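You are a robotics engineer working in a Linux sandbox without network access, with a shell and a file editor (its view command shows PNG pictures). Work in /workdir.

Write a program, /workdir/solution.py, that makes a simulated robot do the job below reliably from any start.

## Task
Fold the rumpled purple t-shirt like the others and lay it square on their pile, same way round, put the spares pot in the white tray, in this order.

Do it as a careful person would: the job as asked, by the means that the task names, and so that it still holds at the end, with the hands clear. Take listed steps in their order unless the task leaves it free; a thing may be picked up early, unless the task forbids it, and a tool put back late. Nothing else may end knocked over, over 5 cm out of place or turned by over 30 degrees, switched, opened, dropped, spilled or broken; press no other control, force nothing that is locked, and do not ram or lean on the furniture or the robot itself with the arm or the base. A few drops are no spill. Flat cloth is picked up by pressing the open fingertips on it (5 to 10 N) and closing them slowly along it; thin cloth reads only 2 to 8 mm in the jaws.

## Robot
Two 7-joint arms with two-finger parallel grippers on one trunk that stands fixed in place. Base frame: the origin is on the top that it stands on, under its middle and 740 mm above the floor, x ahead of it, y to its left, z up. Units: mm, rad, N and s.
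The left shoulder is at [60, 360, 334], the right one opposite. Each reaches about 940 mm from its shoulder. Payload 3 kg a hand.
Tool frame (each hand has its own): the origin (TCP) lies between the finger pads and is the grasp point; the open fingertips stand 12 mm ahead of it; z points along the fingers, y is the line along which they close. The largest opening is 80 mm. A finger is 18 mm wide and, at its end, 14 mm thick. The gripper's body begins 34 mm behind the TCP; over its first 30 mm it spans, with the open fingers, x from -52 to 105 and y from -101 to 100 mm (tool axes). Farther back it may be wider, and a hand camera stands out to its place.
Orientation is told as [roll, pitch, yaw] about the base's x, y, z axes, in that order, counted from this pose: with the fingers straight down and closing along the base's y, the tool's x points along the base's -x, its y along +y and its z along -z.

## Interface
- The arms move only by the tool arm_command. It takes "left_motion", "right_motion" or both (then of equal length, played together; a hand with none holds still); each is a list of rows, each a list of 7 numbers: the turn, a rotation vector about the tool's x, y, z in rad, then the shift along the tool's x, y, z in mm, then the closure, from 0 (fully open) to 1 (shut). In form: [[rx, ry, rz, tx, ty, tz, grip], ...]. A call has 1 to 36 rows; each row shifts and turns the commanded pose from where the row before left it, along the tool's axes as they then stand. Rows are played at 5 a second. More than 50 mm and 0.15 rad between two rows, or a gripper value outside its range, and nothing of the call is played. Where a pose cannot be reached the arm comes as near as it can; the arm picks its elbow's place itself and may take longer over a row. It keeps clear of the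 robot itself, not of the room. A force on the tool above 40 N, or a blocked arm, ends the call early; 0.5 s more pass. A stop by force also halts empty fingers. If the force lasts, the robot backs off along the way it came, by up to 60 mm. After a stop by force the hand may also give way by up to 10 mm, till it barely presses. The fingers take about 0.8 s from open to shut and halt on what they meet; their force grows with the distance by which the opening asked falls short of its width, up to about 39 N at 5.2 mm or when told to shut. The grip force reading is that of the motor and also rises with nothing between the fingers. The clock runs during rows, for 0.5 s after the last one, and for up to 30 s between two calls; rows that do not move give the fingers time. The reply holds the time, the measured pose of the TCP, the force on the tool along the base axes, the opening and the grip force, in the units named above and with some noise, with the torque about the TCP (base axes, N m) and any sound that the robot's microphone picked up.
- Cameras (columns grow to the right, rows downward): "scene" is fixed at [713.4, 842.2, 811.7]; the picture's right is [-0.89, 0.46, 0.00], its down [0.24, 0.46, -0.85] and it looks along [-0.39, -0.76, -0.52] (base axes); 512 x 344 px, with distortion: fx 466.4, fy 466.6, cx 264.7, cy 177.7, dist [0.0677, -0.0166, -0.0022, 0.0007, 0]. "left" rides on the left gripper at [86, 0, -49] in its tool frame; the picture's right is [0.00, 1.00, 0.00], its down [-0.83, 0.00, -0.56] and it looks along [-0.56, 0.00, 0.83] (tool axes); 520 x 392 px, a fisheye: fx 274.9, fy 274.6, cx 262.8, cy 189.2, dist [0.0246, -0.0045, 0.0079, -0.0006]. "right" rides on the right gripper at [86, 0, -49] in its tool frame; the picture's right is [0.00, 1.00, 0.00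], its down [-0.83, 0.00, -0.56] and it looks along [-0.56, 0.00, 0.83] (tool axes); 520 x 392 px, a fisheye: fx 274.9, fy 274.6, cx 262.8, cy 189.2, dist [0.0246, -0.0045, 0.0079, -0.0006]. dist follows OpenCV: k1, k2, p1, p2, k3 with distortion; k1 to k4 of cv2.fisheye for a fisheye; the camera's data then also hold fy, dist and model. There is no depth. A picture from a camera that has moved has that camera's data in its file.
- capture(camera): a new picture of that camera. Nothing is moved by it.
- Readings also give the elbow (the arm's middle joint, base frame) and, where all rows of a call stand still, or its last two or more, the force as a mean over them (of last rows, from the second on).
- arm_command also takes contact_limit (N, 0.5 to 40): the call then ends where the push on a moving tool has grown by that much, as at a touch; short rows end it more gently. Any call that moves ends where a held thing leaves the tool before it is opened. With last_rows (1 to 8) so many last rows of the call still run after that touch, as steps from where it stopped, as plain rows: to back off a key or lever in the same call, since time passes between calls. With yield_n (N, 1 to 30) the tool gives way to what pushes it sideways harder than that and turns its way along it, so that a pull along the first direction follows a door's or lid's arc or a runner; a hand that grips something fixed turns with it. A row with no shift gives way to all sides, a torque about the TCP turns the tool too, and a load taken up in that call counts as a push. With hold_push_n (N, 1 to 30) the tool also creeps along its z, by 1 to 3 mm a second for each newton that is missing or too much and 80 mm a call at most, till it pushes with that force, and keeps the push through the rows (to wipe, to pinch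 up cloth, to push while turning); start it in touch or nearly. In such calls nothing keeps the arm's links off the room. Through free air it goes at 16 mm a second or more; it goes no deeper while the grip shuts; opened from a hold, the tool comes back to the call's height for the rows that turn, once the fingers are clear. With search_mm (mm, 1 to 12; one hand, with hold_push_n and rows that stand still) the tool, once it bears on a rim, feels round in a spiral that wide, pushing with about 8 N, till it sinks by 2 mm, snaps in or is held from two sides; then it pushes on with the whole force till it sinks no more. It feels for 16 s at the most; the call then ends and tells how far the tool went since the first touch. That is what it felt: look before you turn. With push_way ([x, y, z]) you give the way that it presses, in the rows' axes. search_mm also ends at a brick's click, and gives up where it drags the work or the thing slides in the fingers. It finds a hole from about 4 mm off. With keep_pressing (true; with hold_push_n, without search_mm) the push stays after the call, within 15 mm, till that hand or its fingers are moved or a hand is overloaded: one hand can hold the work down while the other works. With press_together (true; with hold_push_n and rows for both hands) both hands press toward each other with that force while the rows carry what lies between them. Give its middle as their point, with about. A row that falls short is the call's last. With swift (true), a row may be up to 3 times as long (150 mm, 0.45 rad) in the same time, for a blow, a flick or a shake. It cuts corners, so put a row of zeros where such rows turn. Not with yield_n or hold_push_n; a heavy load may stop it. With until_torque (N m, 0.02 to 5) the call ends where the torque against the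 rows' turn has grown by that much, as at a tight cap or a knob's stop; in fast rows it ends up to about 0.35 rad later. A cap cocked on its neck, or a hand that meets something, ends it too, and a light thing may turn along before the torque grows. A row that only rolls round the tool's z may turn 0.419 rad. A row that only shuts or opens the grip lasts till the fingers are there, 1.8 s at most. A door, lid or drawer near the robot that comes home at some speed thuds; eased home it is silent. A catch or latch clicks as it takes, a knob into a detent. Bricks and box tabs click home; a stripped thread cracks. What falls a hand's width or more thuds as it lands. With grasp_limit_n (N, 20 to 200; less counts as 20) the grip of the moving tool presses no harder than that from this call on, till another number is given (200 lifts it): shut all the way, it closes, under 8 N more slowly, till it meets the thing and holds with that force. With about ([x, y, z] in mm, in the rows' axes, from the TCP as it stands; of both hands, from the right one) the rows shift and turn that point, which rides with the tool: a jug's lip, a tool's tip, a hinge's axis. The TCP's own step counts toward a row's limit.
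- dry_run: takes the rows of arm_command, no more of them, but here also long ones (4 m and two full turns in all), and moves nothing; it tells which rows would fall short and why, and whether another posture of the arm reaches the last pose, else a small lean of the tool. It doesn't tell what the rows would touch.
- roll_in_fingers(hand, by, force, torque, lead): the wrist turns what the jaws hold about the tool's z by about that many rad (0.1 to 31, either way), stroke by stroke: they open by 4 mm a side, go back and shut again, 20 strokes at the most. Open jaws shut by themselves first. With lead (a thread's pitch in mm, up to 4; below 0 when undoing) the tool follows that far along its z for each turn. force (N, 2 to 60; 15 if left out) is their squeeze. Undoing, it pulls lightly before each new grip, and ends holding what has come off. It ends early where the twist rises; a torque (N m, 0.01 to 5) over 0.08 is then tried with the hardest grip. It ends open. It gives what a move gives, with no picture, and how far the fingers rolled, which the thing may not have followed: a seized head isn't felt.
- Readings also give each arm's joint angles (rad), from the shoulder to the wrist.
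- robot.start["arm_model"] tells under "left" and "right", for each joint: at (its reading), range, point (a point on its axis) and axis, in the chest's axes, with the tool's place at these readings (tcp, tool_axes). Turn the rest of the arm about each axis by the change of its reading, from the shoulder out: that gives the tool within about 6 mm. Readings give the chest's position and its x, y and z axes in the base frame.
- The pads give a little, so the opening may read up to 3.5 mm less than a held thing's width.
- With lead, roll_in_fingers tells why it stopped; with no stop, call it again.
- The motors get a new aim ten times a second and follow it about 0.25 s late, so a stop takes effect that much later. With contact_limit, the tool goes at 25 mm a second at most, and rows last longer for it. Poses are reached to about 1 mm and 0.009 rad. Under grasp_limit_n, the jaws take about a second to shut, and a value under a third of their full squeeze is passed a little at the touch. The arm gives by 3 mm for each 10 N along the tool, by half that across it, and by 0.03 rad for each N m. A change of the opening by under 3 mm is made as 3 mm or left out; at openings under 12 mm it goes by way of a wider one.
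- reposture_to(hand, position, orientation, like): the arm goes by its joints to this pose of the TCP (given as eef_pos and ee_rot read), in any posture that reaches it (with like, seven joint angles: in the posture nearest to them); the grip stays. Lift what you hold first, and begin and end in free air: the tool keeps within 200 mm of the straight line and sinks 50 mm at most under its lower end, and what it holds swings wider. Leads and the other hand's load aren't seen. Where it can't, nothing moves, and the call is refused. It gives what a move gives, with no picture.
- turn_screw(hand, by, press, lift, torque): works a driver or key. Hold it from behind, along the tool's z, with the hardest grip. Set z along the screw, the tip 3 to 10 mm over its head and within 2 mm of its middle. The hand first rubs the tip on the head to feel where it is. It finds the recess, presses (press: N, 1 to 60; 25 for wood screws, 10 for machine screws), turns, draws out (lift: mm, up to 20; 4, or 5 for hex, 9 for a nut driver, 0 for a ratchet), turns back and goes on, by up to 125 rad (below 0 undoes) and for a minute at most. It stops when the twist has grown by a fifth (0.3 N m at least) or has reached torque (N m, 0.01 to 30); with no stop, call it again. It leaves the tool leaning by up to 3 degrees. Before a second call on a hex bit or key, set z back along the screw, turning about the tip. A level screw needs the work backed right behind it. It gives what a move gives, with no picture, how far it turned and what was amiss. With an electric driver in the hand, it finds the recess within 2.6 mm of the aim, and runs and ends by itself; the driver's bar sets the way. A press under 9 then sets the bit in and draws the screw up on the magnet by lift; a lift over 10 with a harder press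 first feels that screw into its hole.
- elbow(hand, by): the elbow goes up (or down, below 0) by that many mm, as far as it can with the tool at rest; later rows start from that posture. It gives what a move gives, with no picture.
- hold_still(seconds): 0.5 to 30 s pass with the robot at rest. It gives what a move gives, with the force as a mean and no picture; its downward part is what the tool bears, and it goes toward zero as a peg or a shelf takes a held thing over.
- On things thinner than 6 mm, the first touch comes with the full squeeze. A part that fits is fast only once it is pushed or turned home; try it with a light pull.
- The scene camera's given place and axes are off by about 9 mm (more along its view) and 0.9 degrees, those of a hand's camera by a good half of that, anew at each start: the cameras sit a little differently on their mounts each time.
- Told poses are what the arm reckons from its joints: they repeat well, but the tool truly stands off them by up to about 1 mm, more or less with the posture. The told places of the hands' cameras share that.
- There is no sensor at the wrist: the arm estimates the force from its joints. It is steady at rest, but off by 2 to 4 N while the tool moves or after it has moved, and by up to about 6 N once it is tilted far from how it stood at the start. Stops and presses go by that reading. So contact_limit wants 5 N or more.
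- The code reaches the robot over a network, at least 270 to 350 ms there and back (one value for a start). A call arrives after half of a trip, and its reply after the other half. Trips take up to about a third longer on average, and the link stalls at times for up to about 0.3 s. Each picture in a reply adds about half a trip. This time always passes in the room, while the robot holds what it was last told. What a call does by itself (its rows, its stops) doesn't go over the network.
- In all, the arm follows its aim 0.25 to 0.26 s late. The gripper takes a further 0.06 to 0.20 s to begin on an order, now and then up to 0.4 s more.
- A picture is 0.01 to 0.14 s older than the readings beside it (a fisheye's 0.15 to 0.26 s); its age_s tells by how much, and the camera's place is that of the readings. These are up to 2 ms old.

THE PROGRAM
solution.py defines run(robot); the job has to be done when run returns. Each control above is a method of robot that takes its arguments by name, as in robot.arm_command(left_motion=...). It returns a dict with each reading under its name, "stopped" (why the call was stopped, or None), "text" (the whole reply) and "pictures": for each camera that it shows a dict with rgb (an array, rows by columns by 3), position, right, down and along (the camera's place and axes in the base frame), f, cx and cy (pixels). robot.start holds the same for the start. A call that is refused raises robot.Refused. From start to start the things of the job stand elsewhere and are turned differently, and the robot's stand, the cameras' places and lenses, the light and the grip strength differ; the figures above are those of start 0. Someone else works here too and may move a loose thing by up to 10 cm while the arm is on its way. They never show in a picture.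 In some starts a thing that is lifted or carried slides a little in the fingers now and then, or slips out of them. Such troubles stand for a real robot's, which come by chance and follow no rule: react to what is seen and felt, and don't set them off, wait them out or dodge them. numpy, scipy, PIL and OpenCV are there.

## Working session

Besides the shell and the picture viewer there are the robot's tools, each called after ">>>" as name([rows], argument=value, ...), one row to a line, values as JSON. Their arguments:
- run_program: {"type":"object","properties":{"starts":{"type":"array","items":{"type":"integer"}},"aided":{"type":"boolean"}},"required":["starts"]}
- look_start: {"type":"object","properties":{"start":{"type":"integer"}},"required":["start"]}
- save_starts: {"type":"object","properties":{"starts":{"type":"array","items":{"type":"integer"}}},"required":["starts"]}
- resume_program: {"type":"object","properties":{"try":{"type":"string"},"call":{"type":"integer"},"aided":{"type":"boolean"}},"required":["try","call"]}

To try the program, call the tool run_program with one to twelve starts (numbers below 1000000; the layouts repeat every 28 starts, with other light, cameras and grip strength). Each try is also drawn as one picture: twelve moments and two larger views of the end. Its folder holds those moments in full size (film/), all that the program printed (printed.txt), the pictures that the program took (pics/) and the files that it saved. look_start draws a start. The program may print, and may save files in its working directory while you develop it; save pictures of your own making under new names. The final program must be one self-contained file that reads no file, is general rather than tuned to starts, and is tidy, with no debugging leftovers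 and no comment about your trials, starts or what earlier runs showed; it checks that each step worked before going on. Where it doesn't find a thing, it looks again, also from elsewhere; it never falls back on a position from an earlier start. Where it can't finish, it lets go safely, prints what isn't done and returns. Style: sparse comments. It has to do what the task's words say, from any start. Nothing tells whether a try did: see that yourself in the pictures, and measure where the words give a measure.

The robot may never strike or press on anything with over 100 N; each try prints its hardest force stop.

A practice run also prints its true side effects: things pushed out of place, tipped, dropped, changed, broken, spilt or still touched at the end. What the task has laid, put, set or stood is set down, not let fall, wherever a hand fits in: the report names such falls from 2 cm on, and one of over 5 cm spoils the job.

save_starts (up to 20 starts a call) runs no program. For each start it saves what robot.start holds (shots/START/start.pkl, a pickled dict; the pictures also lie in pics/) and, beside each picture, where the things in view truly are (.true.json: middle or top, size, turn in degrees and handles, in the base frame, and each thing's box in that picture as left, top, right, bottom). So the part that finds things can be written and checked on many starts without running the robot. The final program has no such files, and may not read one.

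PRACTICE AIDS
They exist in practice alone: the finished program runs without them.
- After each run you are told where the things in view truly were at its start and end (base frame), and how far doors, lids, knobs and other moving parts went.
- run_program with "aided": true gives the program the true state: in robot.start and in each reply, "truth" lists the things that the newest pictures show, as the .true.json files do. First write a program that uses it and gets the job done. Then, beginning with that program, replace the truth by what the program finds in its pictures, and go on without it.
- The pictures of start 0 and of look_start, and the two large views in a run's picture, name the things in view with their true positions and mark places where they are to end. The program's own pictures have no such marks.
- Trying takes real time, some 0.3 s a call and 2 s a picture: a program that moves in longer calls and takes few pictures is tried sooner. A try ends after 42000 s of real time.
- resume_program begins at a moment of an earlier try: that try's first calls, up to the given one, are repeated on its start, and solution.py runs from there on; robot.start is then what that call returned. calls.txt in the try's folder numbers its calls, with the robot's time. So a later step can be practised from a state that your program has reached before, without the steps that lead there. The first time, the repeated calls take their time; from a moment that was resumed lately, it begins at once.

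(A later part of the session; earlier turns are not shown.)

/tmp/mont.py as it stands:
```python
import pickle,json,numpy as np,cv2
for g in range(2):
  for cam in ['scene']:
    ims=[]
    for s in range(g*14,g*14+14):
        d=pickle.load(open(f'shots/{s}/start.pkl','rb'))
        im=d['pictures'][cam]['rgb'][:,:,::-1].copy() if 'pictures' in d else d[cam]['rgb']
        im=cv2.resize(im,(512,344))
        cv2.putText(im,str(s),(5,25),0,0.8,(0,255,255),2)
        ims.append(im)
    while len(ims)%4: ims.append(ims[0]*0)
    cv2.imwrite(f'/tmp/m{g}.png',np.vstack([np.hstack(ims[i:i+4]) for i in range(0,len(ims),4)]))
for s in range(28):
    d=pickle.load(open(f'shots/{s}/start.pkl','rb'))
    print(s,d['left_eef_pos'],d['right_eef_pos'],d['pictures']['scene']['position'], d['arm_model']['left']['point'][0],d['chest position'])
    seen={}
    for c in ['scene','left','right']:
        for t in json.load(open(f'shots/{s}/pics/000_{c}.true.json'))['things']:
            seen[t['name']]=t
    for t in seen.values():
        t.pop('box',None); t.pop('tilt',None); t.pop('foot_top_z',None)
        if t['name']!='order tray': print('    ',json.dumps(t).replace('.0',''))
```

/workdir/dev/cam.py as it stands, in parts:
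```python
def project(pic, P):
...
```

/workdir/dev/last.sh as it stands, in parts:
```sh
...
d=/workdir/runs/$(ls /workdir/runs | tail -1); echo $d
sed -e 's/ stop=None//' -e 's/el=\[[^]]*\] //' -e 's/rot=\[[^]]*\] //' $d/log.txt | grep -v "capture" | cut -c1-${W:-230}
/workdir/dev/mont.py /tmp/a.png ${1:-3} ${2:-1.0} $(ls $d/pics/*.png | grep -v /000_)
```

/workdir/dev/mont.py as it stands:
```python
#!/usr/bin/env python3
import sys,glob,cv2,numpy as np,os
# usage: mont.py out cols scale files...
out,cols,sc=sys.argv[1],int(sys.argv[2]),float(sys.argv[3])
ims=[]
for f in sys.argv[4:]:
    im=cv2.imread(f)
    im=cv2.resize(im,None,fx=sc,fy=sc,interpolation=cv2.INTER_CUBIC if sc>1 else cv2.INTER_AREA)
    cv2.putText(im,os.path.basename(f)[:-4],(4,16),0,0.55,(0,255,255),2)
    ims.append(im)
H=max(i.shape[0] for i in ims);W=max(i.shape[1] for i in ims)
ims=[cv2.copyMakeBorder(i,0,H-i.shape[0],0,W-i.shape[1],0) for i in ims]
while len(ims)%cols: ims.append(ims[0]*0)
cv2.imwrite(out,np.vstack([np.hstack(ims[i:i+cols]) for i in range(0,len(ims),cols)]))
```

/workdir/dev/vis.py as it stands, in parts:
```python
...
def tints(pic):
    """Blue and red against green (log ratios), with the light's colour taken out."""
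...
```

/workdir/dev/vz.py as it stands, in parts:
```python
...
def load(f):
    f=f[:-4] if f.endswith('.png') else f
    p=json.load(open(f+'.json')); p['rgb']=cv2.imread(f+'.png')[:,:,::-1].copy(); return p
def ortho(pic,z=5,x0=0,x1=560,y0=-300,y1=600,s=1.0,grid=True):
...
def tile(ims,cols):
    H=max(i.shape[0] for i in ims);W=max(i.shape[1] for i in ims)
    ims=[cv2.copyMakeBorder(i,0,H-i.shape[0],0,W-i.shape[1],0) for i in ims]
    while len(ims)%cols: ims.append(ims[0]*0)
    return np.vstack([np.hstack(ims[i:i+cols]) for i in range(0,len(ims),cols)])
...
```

View /tmp/a.png

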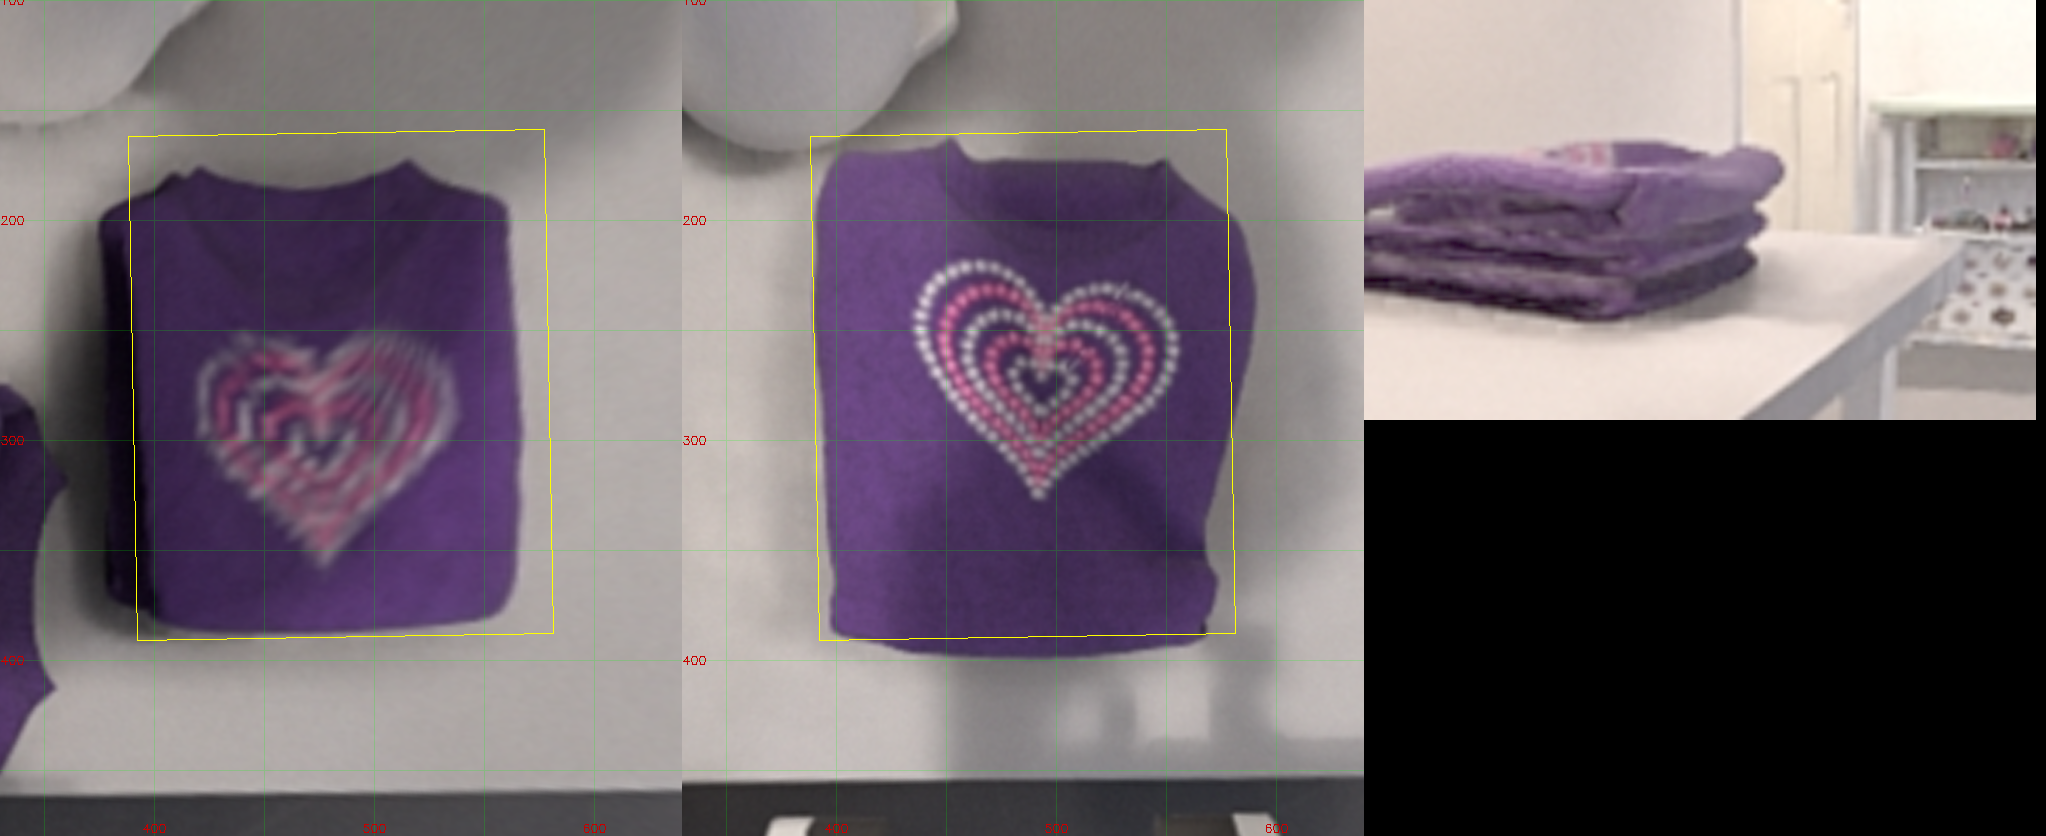

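```bash
cd /workdir; dev/mont.py /tmp/a.png 4 0.9 runs/006_start{2,4,21,23,27,24}/pics/00{2_left,3_right}.png; python3 - <<'E'
import json,pickle,glob,numpy as np
for n in range(28):
    S=pickle.load(open(f'/workdir/shots/{n}/start.pkl','rb'))
    T={}
    for f in glob.glob(f'/workdir/shots/{n}/pics/*.true.json'):
        for t in json.load(open(f))['things']: T[t['name']]=t
    s=T['purple t-shirt']; p=T.get('spares pot',{}); w=T.get('white tray',{}); pl=T.get('folded purple t-shirt',{})
    print(n,'heap',s['centre'][:2],'tipA',s['own_corners'][3][:2],'pot',p.get('centre',[])[:2],'tray',w.get('centre',[])[:2],w.get('yaw'),'pile',pl.get('centre'),pl.get('yaw'),'L',np.round(S['left_eef_pos']).tolist(),'R',np.round(S['right_eef_pos']).tolist(),np.round(S['chest position']).tolist())
E
```

```text
0 heap [244.0, 104.0] tipA [248.0, -19.0] pot [40.0, -150.0] tray [315.0, -341.0] -136.0 pile None None L [485.0, -5.0, 346.0] R [489.0, -425.0, 354.0] [0.0, 0.0, 334.0]
1 heap [212.0, 45.0] tipA [247.0, -73.0] pot [131.0, -145.0] tray [295.0, -222.0] 94.0 pile None None L [557.0, 54.0, 270.0] R [479.0, -344.0, 260.0] [-0.0, -0.0, 334.0]
2 heap [313.0, 123.0] tipA [380.0, 19.0] pot [52.0, -177.0] tray [277.0, -146.0] -162.0 pile None None L [632.0, 154.0, 270.0] R [490.0, -358.0, 270.0] [-0.0, 0.0, 334.0]
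3 heap [279.0, 13.0] tipA [270.0, -110.0] pot [64.0, -194.0] tray [256.0, -355.0] 148.0 pile None None L [556.0, -69.0, 289.0] R [341.0, -346.0, 353.0] [-0.0, -0.0, 334.0]
4 heap [252.0, -136.0] tipA [297.0, -250.0] pot [251.0, -412.0] tray [132.0, -645.0] 135.0 pile None None L [556.0, -59.0, 337.0] R [66.0, -668.0, 353.0] [0.0, -0.0, 334.0]
5 heap [270.0, 14.0] tipA [352.0, -78.0] pot [168.0, -218.0] tray [343.0, -257.0] 10.0 pile None None L [607.0, 101.0, 302.0] R [448.0, -337.0, 320.0] [0.0, 0.0, 334.0]
6 heap [197.0, 118.0] tipA [217.0, -3.0] pot [201.0, -173.0] tray [340.0, -311.0] -65.0 pile None None L [626.0, 44.0, 329.0] R [430.0, -298.0, 338.0] [0.0, -0.0, 334.0]
7 heap [321.0, -172.0] tipA [386.0, -277.0] pot [137.0, -615.0] tray [] None pile None None L [596.0, -50.0, 298.0] R [66.0, -668.0, 317.0] [-0.0, -0.0, 334.0]
8 heap [214.0, 146.0] tipA [291.0, 50.0] pot [166.0, -131.0] tray [312.0, -290.0] 127.0 pile None None L [672.0, 82.0, 271.0] R [428.0, -326.0, 269.0] [0.0, -0.0, 334.0]
9 heap [305.0, 34.0] tipA [354.0, -79.0] pot [95.0, -211.0] tray [231.0, -282.0] 91.0 pile None None L [620.0, 4.0, 319.0] R [428.0, -433.0, 362.0] [0.0, 0.0, 334.0]
10 heap [302.0, 28.0] tipA [322.0, -93.0] pot [104.0, -170.0] tray [342.0, -178.0] 96.0 pile None None L [629.0, 146.0, 332.0] R [526.0, -399.0, 332.0] [-0.0, -0.0, 334.0]
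11 heap [235.0, 48.0] tipA [237.0, -75.0] pot [147.0, -187.0] tray [281.0, -292.0] 59.0 pile None None L [656.0, 121.0, 358.0] R [420.0, -394.0, 362.0] [0.0, 0.0, 334.0]
12 heap [284.0, 91.0] tipA [287.0, -32.0] pot [48.0, -167.0] tray [300.0, -258.0] 111.0 pile None None L [518.0, 13.0, 280.0] R [443.0, -342.0, 324.0] [-0.0, -0.0, 334.0]
13 heap [280.0, 43.0] tipA [295.0, -79.0] pot [120.0, -233.0] tray [307.0, -194.0] -44.0 pile None None L [665.0, 47.0, 304.0] R [491.0, -413.0, 273.0] [0.0, 0.0, 334.0]
14 heap [300.0, -230.0] tipA [310.0, -352.0] pot [153.0, -620.0] tray [336.0, -552.0] 117.0 pile None None L [556.0, -68.0, 275.0] R [66.0, -668.0, 321.0] [-0.0, -0.0, 334.0]
15 heap [242.0, 20.0] tipA [269.0, -100.0] pot [168.0, -202.0] tray [316.0, -244.0] -169.0 pile None None L [610.0, 90.0, 331.0] R [491.0, -365.0, 256.0] [-0.0, -0.0, 334.0]
16 heap [277.0, 143.0] tipA [304.0, 23.0] pot [86.0, -82.0] tray [394.0, -273.0] 95.0 pile None None L [552.0, 109.0, 317.0] R [521.0, -395.0, 346.0] [0.0, -0.0, 334.0]
17 heap [236.0, 117.0] tipA [255.0, -4.0] pot [139.0, -145.0] tray [302.0, -216.0] 92.0 pile None None L [657.0, 182.0, 278.0] R [438.0, -348.0, 340.0] [-0.0, 0.0, 334.0]
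18 heap [212.0, 24.0] tipA [265.0, -87.0] pot [118.0, -141.0] tray [335.0, -316.0] 65.0 pile None None L [645.0, 83.0, 253.0] R [525.0, -382.0, 256.0] [0.0, -0.0, 334.0]
19 heap [302.0, -194.0] tipA [316.0, -316.0] pot [112.0, -581.0] tray [286.0, -548.0] 104.0 pile None None L [617.0, -18.0, 350.0] R [67.0, -668.0, 363.0] [-0.0, 0.0, 334.0]
20 heap [286.0, 78.0] tipA [309.0, -43.0] pot [288.0, -369.0] tray [] None pile None None L [595.0, 37.0, 343.0] R [477.0, -367.0, 361.0] [-0.0, -0.0, 334.0]
21 heap [277.0, 157.0] tipA [343.0, 53.0] pot [104.0, -213.0] tray [321.0, -135.0] 125.0 pile None None L [656.0, 208.0, 307.0] R [571.0, -336.0, 263.0] [-0.0, -0.0, 334.0]
22 heap [266.0, -175.0] tipA [277.0, -297.0] pot [54.0, -631.0] tray [228.0, -585.0] 71.0 pile [265.0, 181.0, 10.0] 89.0 L [513.0, -25.0, 263.0] R [67.0, -667.0, 322.0] [-0.0, 0.0, 334.0]
23 heap [216.0, 87.0] tipA [244.0, -33.0] pot [146.0, -230.0] tray [189.0, -124.0] 172.0 pile None None L [521.0, 125.0, 336.0] R [463.0, -315.0, 294.0] [0.0, 0.0, 334.0]
24 heap [278.0, -185.0] tipA [274.0, -308.0] pot [211.0, -659.0] tray [289.0, -513.0] 70.0 pile None None L [600.0, -10.0, 320.0] R [403.0, -466.0, 311.0] [0.0, -0.0, 334.0]
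25 heap [225.0, 71.0] tipA [272.0, -42.0] pot [48.0, -115.0] tray [289.0, -287.0] 112.0 pile None None L [595.0, 92.0, 335.0] R [466.0, -354.0, 344.0] [0.0, -0.0, 334.0]
26 heap [224.0, 30.0] tipA [273.0, -83.0] pot [143.0, -218.0] tray [268.0, -215.0] -52.0 pile None None L [558.0, 46.0, 349.0] R [475.0, -325.0, 345.0] [0.0, -0.0, 334.0]
27 heap [306.0, 72.0] tipA [297.0, -51.0] pot [245.0, -368.0] tray [205.0, -147.0] 155.0 pile None None L [523.0, -7.0, 285.0] R [447.0, -370.0, 349.0] [0.0, -0.0, 334.0]
```

View /tmp/a.png

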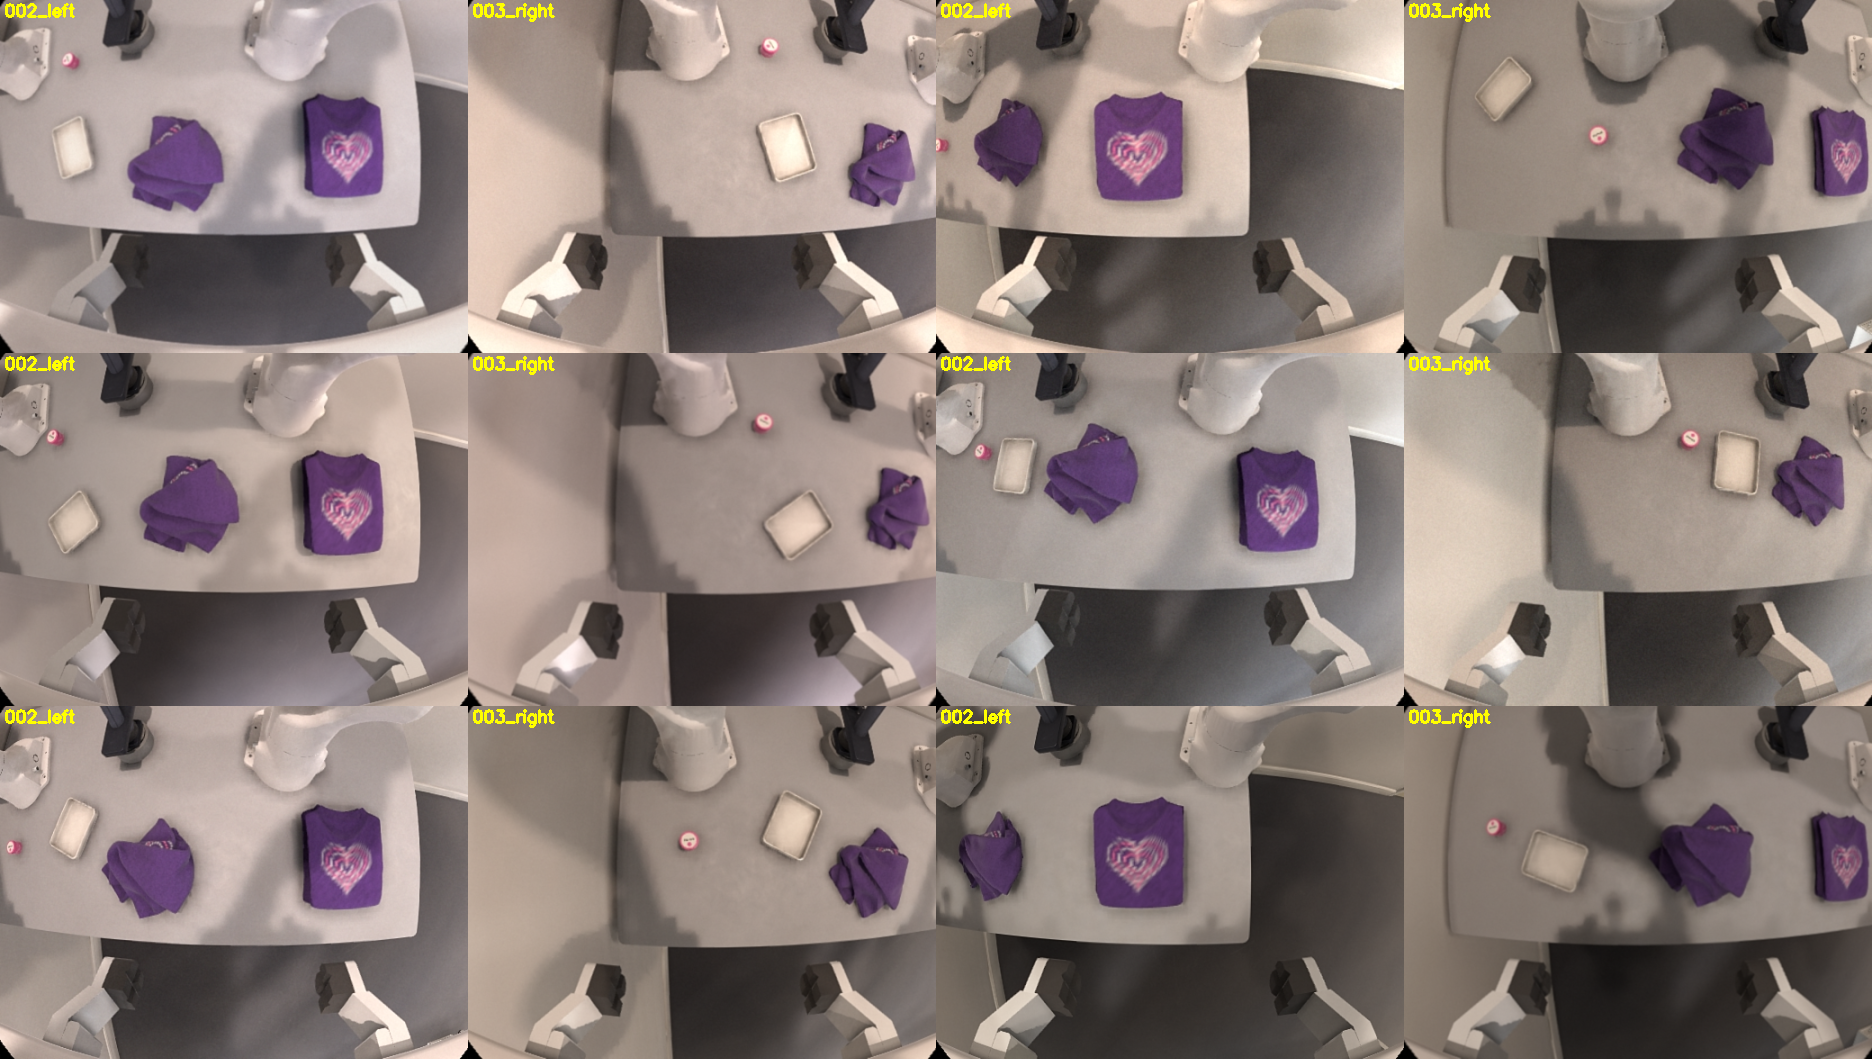

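```bash
cd /workdir; ls runs/013_start0/pics/*.png; dev/mont.py /tmp/a.png 4 0.9 $(for s in 0 5 8; do ls runs/013_start$s/pics/*.png | grep -v /000_ | head -3;  ls runs/013_start$s/pics/*.png | grep -v /000_ | sed -n 5p; done); grep -v capture runs/013_start0/log.txt | sed -e 's/ stop=None//' -e 's/rot=\[[^]]*\] //' -e 's/el=\[[^]]*\] //'| cut -c1-200 | head -40
```

```text
runs/013_start0/pics/000_left.png
runs/013_start0/pics/000_right.png
runs/013_start0/pics/000_scene.png
runs/013_start0/pics/005_right.png
runs/013_start0/pics/008_right.png
runs/013_start0/pics/015_left.png
runs/013_start0/pics/023_scene.png
runs/013_start0/pics/027_left.png
runs/013_start0/pics/033_left.png
variant {'xr': 262, 'flap': 50, 'yaw': 0}
  left n=17 t=4.6 real=3.6 pos=[257.2, -11.9, 120.2] F=[0.5, -0.2, 0.1] w=47.0 q=[0.8, 0.1, 0.3, 2.7, -0.0, 0.4, -0.5] off=0.8
  right n=17 t=4.6 real=3.6 pos=[560.1, -330.0, 280.0] F=[0.4, -2.2, -0.8] w=80.0 q=[-0.1, 0.2, 0.0, 2.0, 0.4, 1.4, -1.9] off=0.1
  left n=11 t=9.6 real=108.8 pos=[257.4, -12.4, 14.6] F=[-1.9, -0.1, 4.1] w=3.4 q=[0.9, 0.4, 0.1, 2.6, -0.3, 0.1, -0.3] off=2.4
  left n=16 t=13.7 real=78.3 pos=[390.6, 40.1, 660.5] F=[-0.5, 0.6, -3.5] w=3.4 q=[0.8, -0.4, -0.1, 1.8, 0.4, 1.4, -0.9] off=0.8
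  right n=16 t=13.7 real=78.3 pos=[520.4, -230.0, 210.2] F=[0.6, -1.6, 0.4] w=80.0 q=[-0.1, 0.2, 0.1, 2.2, 0.8, 1.4, -2.5] off=0.4
       [[387.0, 61.0, 305.0], [404.0, 4.0, 152.0], [374.0, 81.0, 184.0], [390.0, 31.0, 652.0]] neck [331.0, -2.0, 418.0] open 0.14 top 668.0
  right n=6 t=16.2 real=26.1 pos=[404.2, -86.0, 168.2] F=[2.0, 0.4, 0.6] w=80.0 q=[-0.1, 0.3, 0.3, 2.6, 1.7, 1.4, -2.9] off=0.3
       [[386.0, 75.0, 306.0], [401.0, 11.0, 151.0], [364.0, 96.0, 184.0], [390.0, 31.0, 652.0]] neck [334.0, 0.0, 416.0] open 0.14 top 668.0
  right n=5 t=24.3 real=129.4 pos=[401.4, 10.9, 167.0] F=[1.4, -0.4, -0.4] w=2.7 q=[0.0, 0.4, 0.4, 2.5, 2.0, 1.3, -3.0] off=0.4
  left n=16 t=28.3 real=67.0 pos=[429.9, 368.9, 455.1] F=[2.2, 0.5, -1.9] w=3.1 q=[0.6, -0.3, -0.5, 2.0, -0.1, 1.9, -1.5] off=0.9
  right n=16 t=28.3 real=67.0 pos=[430.7, -100.8, 329.9] F=[-1.0, 1.2, -1.4] w=2.9 q=[0.1, -0.0, 0.4, 2.0, 0.2, 1.6, -1.1] off=1.1
  left n=15 t=32.3 real=53.2 pos=[229.9, 119.9, 130.5] F=[0.4, 1.4, -1.6] w=3.1 q=[1.0, -0.1, -0.2, 2.8, 0.4, 0.9, -1.1] off=0.5
  right n=15 t=32.3 real=53.2 pos=[219.6, -100.2, 80.2] F=[-0.2, -0.9, 0.4] w=2.7 q=[0.3, 0.1, 0.6, 2.8, 0.5, 0.6, -1.2] off=0.5
  left n=17 t=37.1 real=61.4 pos=[414.8, 89.4, 331.1] F=[0.2, 2.4, -0.4] w=48.1 q=[0.8, 0.0, -0.3, 2.0, 0.3, 1.6, 0.5] off=1.1
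       [[209.0, 107.0, 2.0], [213.0, -120.0, 65.0], [427.0, 133.0, 7.0], [203.0, 88.0, 7.0]] neck [242.0, 303.0, 13.0] open 0.39 top 95.0
  left n=13 t=41.2 real=48.7 pos=[415.5, 132.7, 99.3] F=[0.4, 1.1, -0.2] w=48.1 q=[0.8, 0.1, -0.2, 2.7, 0.1, 0.4, -1.1] off=0.9
  left n=11 t=55.2 real=219.9 pos=[416.3, 131.7, 14.2] F=[-3.0, 2.1, 12.6] w=3.1 q=[0.7, 0.4, -0.1, 2.6, 0.3, 0.1, -1.2] off=2.4
  left n=24 t=60.9 real=124.0 pos=[561.3, 305.2, 226.6] F=[0.3, 0.9, -2.6] w=2.9 q=[0.6, 0.3, -0.6, 1.9, 0.2, 1.5, -1.6] off=1.4
  right n=24 t=60.9 real=124.0 pos=[575.4, -17.0, 120.0] F=[0.3, 1.6, 1.2] w=2.9 q=[0.2, 0.7, 0.4, 1.7, -0.1, 1.1, -1.0] off=0.4
  left n=13 t=64.4 real=65.4 pos=[240.0, 304.7, 134.8] F=[0.9, 2.5, -2.9] w=2.9 q=[0.7, -0.4, -0.6, 3.0, -0.2, 1.0, -1.2] off=2.0
  right n=13 t=64.4 real=65.4 pos=[217.2, -17.4, 32.6] F=[0.8, 0.0, 0.0] w=2.9 q=[0.4, 0.4, 0.6, 2.7, 0.1, 0.3, -0.7] off=0.7
       [[424.0, -60.0, 4.0], [217.0, -35.0, 16.0], [238.0, 305.0, 130.0], [485.0, 247.0, -109.0]] neck [354.0, 370.0, 2.0] open 0.7 top 143.0
  left n=9 t=67.5 real=71.7 pos=[381.7, 304.4, 26.4] F=[0.8, 0.6, 0.0] w=2.9 q=[0.8, 0.3, -0.5, 2.7, 0.5, 0.5, -1.8] off=1.9
  right n=9 t=67.5 real=71.7 pos=[272.0, -17.1, 22.3] F=[0.4, 0.0, 1.5] w=2.9 q=[0.4, 0.4, 0.5, 2.6, 0.0, 0.4, -0.7] off=0.3
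  left n=18 t=72.3 real=42.9 pos=[406.4, 164.0, 340.3] F=[0.5, 2.5, -0.5] w=48.1 q=[0.8, -0.1, -0.4, 2.2, 0.2, 1.6, 0.4] off=2.9
  right n=18 t=72.3 real=42.9 pos=[450.9, -250.6, 249.3] F=[0.1, -0.4, -0.2] w=48.1 q=[-0.1, -0.2, 0.3, 2.5, 0.1, 1.0, -1.4] off=1.3
       [[431.0, -57.0, 3.0], [281.0, -34.0, 9.0], [398.0, 302.0, 12.0], [479.0, 251.0, -114.0]] neck [358.0, 372.0, 2.0] open 0.63 top 34.0
shoulder [452. 348.] over 134.0
  left n=7 t=75.3 real=2.1 pos=[454.0, 347.0, 89.7] F=[1.5, 1.0, -0.1] w=48.1 q=[0.7, 0.1, -0.6, 2.7, 0.2, 0.3, -0.1] off=2.3
  left n=11 t=84.0 real=127.1 pos=[454.8, 346.4, 14.9] F=[0.4, -0.2, 7.9] w=2.5 q=[0.4, 0.4, -0.2, 2.6, 0.7, 0.1, -0.5] off=4.1
  left n=19 t=90.7 real=90.9 pos=[406.2, 164.2, 341.2] F=[1.4, 0.9, -1.8] w=46.4 q=[2.0, 0.8, -1.8, 2.1, 0.7, 2.0, -0.2] off=2.5
       [[473.0, 14.0, 1.0], [316.0, -15.0, 9.0], [278.0, 292.0, 18.0], [418.0, 365.0, 3.0]] neck [250.0, 379.0, 13.0] open 0.57 top 41.0
tip [418. 365.] hem [473.  14.]
  left n=13 t=94.8 real=3.0 pos=[408.1, 358.5, 89.6] F=[2.4, 0.0, -0.6] w=46.4 q=[1.5, 0.2, -1.4, 2.9, 0.6, 0.3, -2.0] off=2.2
  right n=13 t=94.8 real=3.0 pos=[465.6, 25.4, 88.9] F=[-0.9, -1.3, -0.3] w=48.1 q=[0.3, 0.5, 0.4, 2.2, -0.3, 0.6, -0.6] off=1.4
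```

View /tmp/a.png

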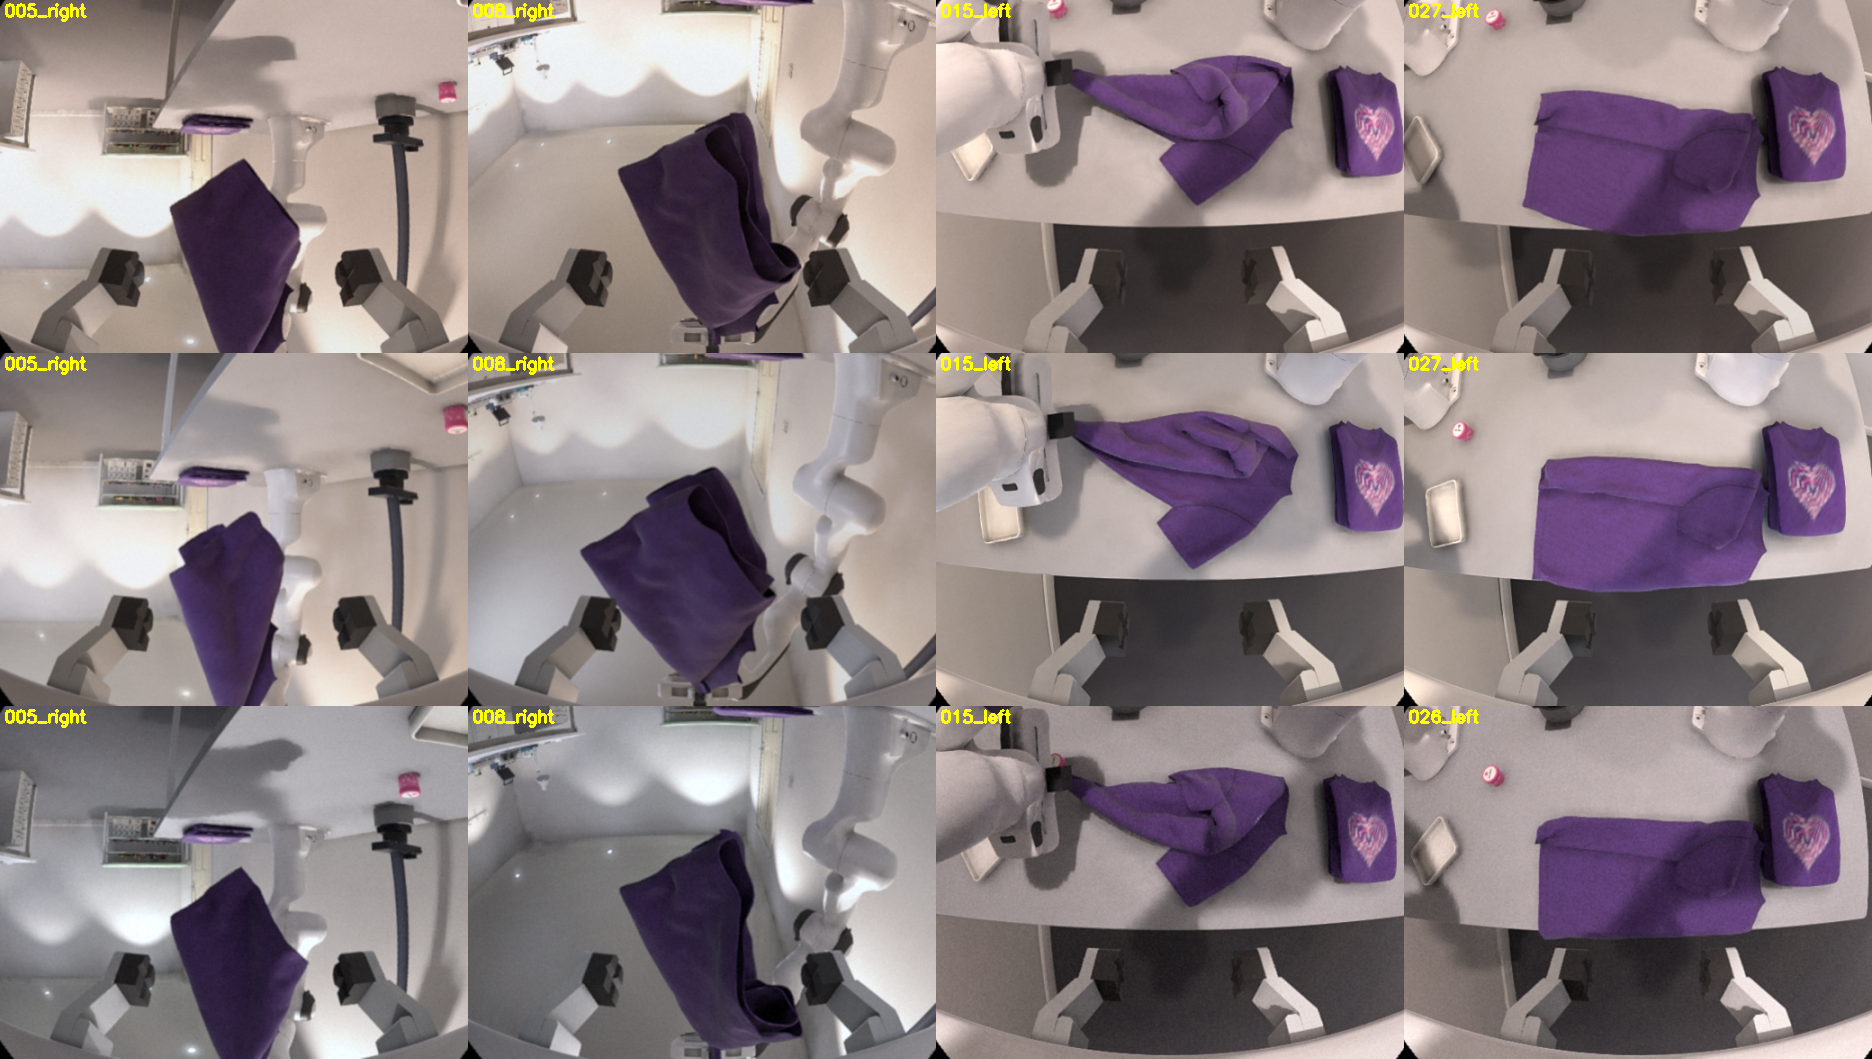

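```bash
cd /workdir; cat runs/006_start2/solution.py | tail -22; ls runs/006_start2 runs/006_start2/pics; cat runs/006_start2/pics/002_left.json; python3 - <<'E'
import sys; sys.path.insert(0,'/workdir/dev')
from vz import *
import glob
ims=[]
for s in (2,21,23,27,10,24):
    import json
    t=[x for x in json.load(open(f'/workdir/shots/{s}/pics/000_scene.true.json'))['things'] if x['name']=='purple t-shirt'][0]
    c=np.array(t['centre'][:2]).astype(int)
    im=ortho(load(f'/workdir/runs/006_start{s}/pics/002_left.png'),4,c[0]-160,c[0]+160,c[1]-160,c[1]+160,1.8,False)
    im=np.uint8(255*(im/255.)**0.7)
    for k,q in enumerate(t['own_corners']+[t['neck']]):
        cv2.circle(im,(int((q[1]-c[1]+160)*1.8),int((q[0]-c[0]+160)*1.8)),3,(0,255,255) if k==3 else (0,255,0),-1)
    ims.append(im)
cv2.imwrite('/tmp/a.png',tile(ims,3))
E
```

```text
            x, y = (a - 2 * k[2] * x * y - k[3] * (r2 + 2 * x * x)) / s, (b - k[2] * (r2 + 2 * y * y) - 2 * k[3] * x * y) / s
        v = np.stack([x, y, np.ones_like(x)], -1)
        v /= np.linalg.norm(v, axis=-1, keepdims=True)
    return v @ np.array([pic["right"], pic["down"], pic["along"]], float)


def on_plane(pic, uv, z):
    d = rays(pic, uv)
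    o = np.asarray(pic["position"], float)
    return o + d * ((z - o[2]) / d[..., 2])[..., None]

def run(robot):
    import json, io, contextlib
    g = Rig(robot)
    out = []
    with contextlib.redirect_stdout(io.StringIO()) as f:
        g.move2({"left": g.look_pose([320, 250, 520]), "right": g.look_pose([320, -330, 520])})
        for c in ("left", "right"):
            r = robot.capture(camera=c)
            out += r["truth"]
    open("log.txt", "w").write(f.getvalue())
    json.dump(out, open("truth.json", "w"))
runs/006_start2:
calls.txt
film
film.png
log.txt
pics
printed.txt
solution.py
truth.json

runs/006_start2/pics:
000_left.json
000_left.png
000_right.json
000_right.png
000_scene.json
000_scene.png
002_left.json
002_left.png
003_right.json
003_right.png
{"position": [319.5, 249.2, 519.8], "right": [-0.0021, 1.0, 0.0017], "down": [0.9999, 0.0021, 0.0104], "along": [0.0104, 0.0018, -1.0], "f": 274.9, "cx": 262.8, "cy": 189.2, "fy": 274.6, "dist": [0.0246, -0.0045, 0.0079, -0.0006], "model": "fisheye", "age_s": 0.257}
```

View /tmp/a.png

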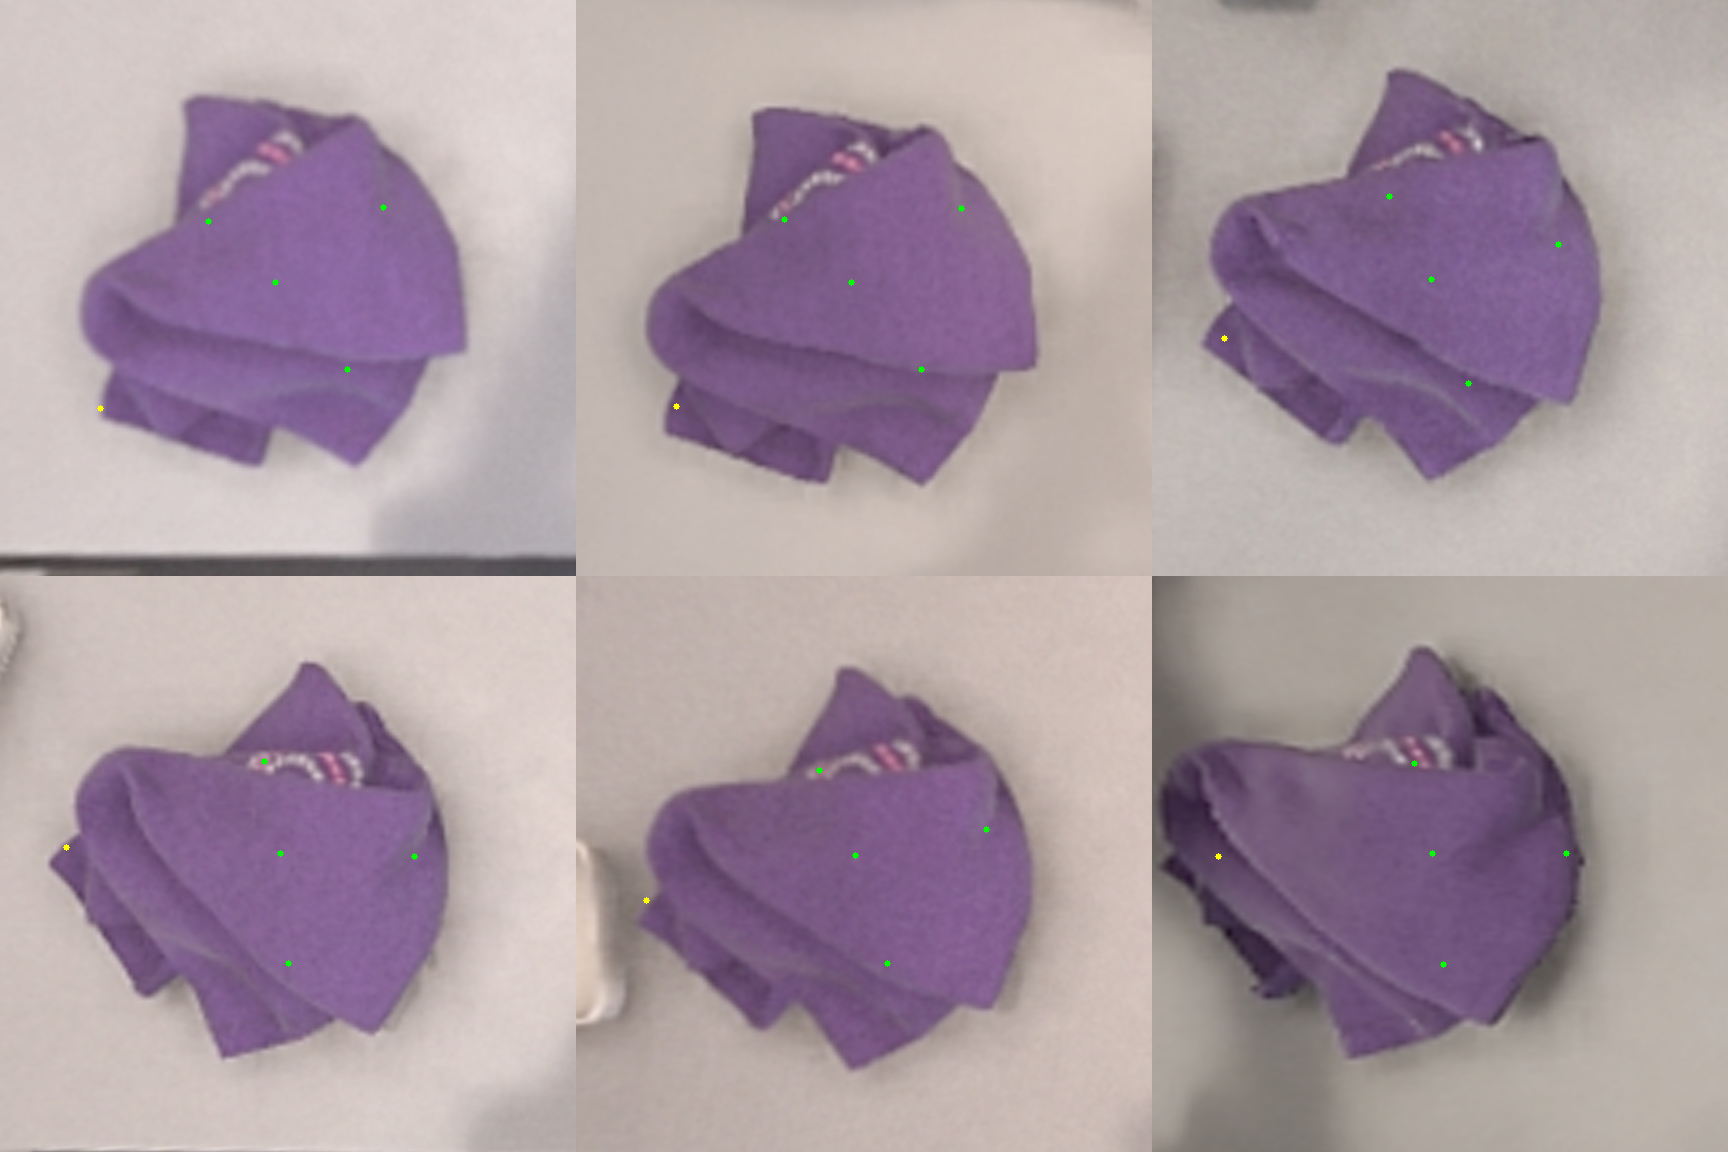

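```bash
cd /workdir; python3 - <<'E'
import sys; sys.path.insert(0,'/workdir/dev')
from vz import *
import json
exec(open('/workdir/dev/vis.py').read())
ims=[];ims2=[];ims3=[]
for s in (2,4,10,14,21,23,24,27):
    T={t['name']:t for t in json.load(open(f'/workdir/runs/006_start{s}/truth.json'))}
    p=load(f'/workdir/runs/006_start{s}/pics/003_right.png')
    c=np.array(T['spares pot']['centre'][:2]).astype(int)
    im=ortho(p,33,c[0]-40,c[0]+40,c[1]-40,c[1]+40,3,False); cv2.circle(im,(120,120),2,(0,255,0),-1); ims.append(im)
    c=np.array(T['white tray']['centre'][:2]).astype(int)
    im=ortho(p,22,c[0]-100,c[0]+100,c[1]-100,c[1]+100,1.2,False); cv2.circle(im,(120,120),2,(0,255,0),-1); ims2.append(im)
    u,v=tints(p)
    c2=np.array(T['spares pot']['centre'],float); uv=project(p,c2).astype(int)
    w=(slice(uv[1]-12,uv[1]+12),slice(uv[0]-12,uv[0]+12)); k=np.argsort(v[w].ravel())[-40:]
    tr=project(p,np.array([*c,4.])).astype(int); w2=(slice(tr[1]-10,tr[1]+10),slice(tr[0]-10,tr[0]+10))
    print(s,'pot u,v',u[w].ravel()[k].mean().round(2),v[w].ravel()[k].mean().round(2),'tray u,v',u[w2].mean().round(3),v[w2].mean().round(3),p['rgb'][w2].mean((0,1)).round(),'table',np.median(p['rgb'][tr[1]-60:tr[1]+60,tr[0]-60:tr[0]+60].reshape(-1,3),0))
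    g=p['rgb'].astype(np.float32); q=dict(p); q['rgb']=np.uint8(np.clip(np.stack([128+(v-u)*1000]*3,-1),0,255))
    ims3.append(ortho(q,22,c[0]-100,c[0]+100,c[1]-100,c[1]+100,1.2,False))
cv2.imwrite('/tmp/a.png',tile(ims+ims2+ims3,8))
E
```

```text
Traceback (most recent call last):
  File "<stdin>", line 11, in <module>
KeyError: 'white tray'
```

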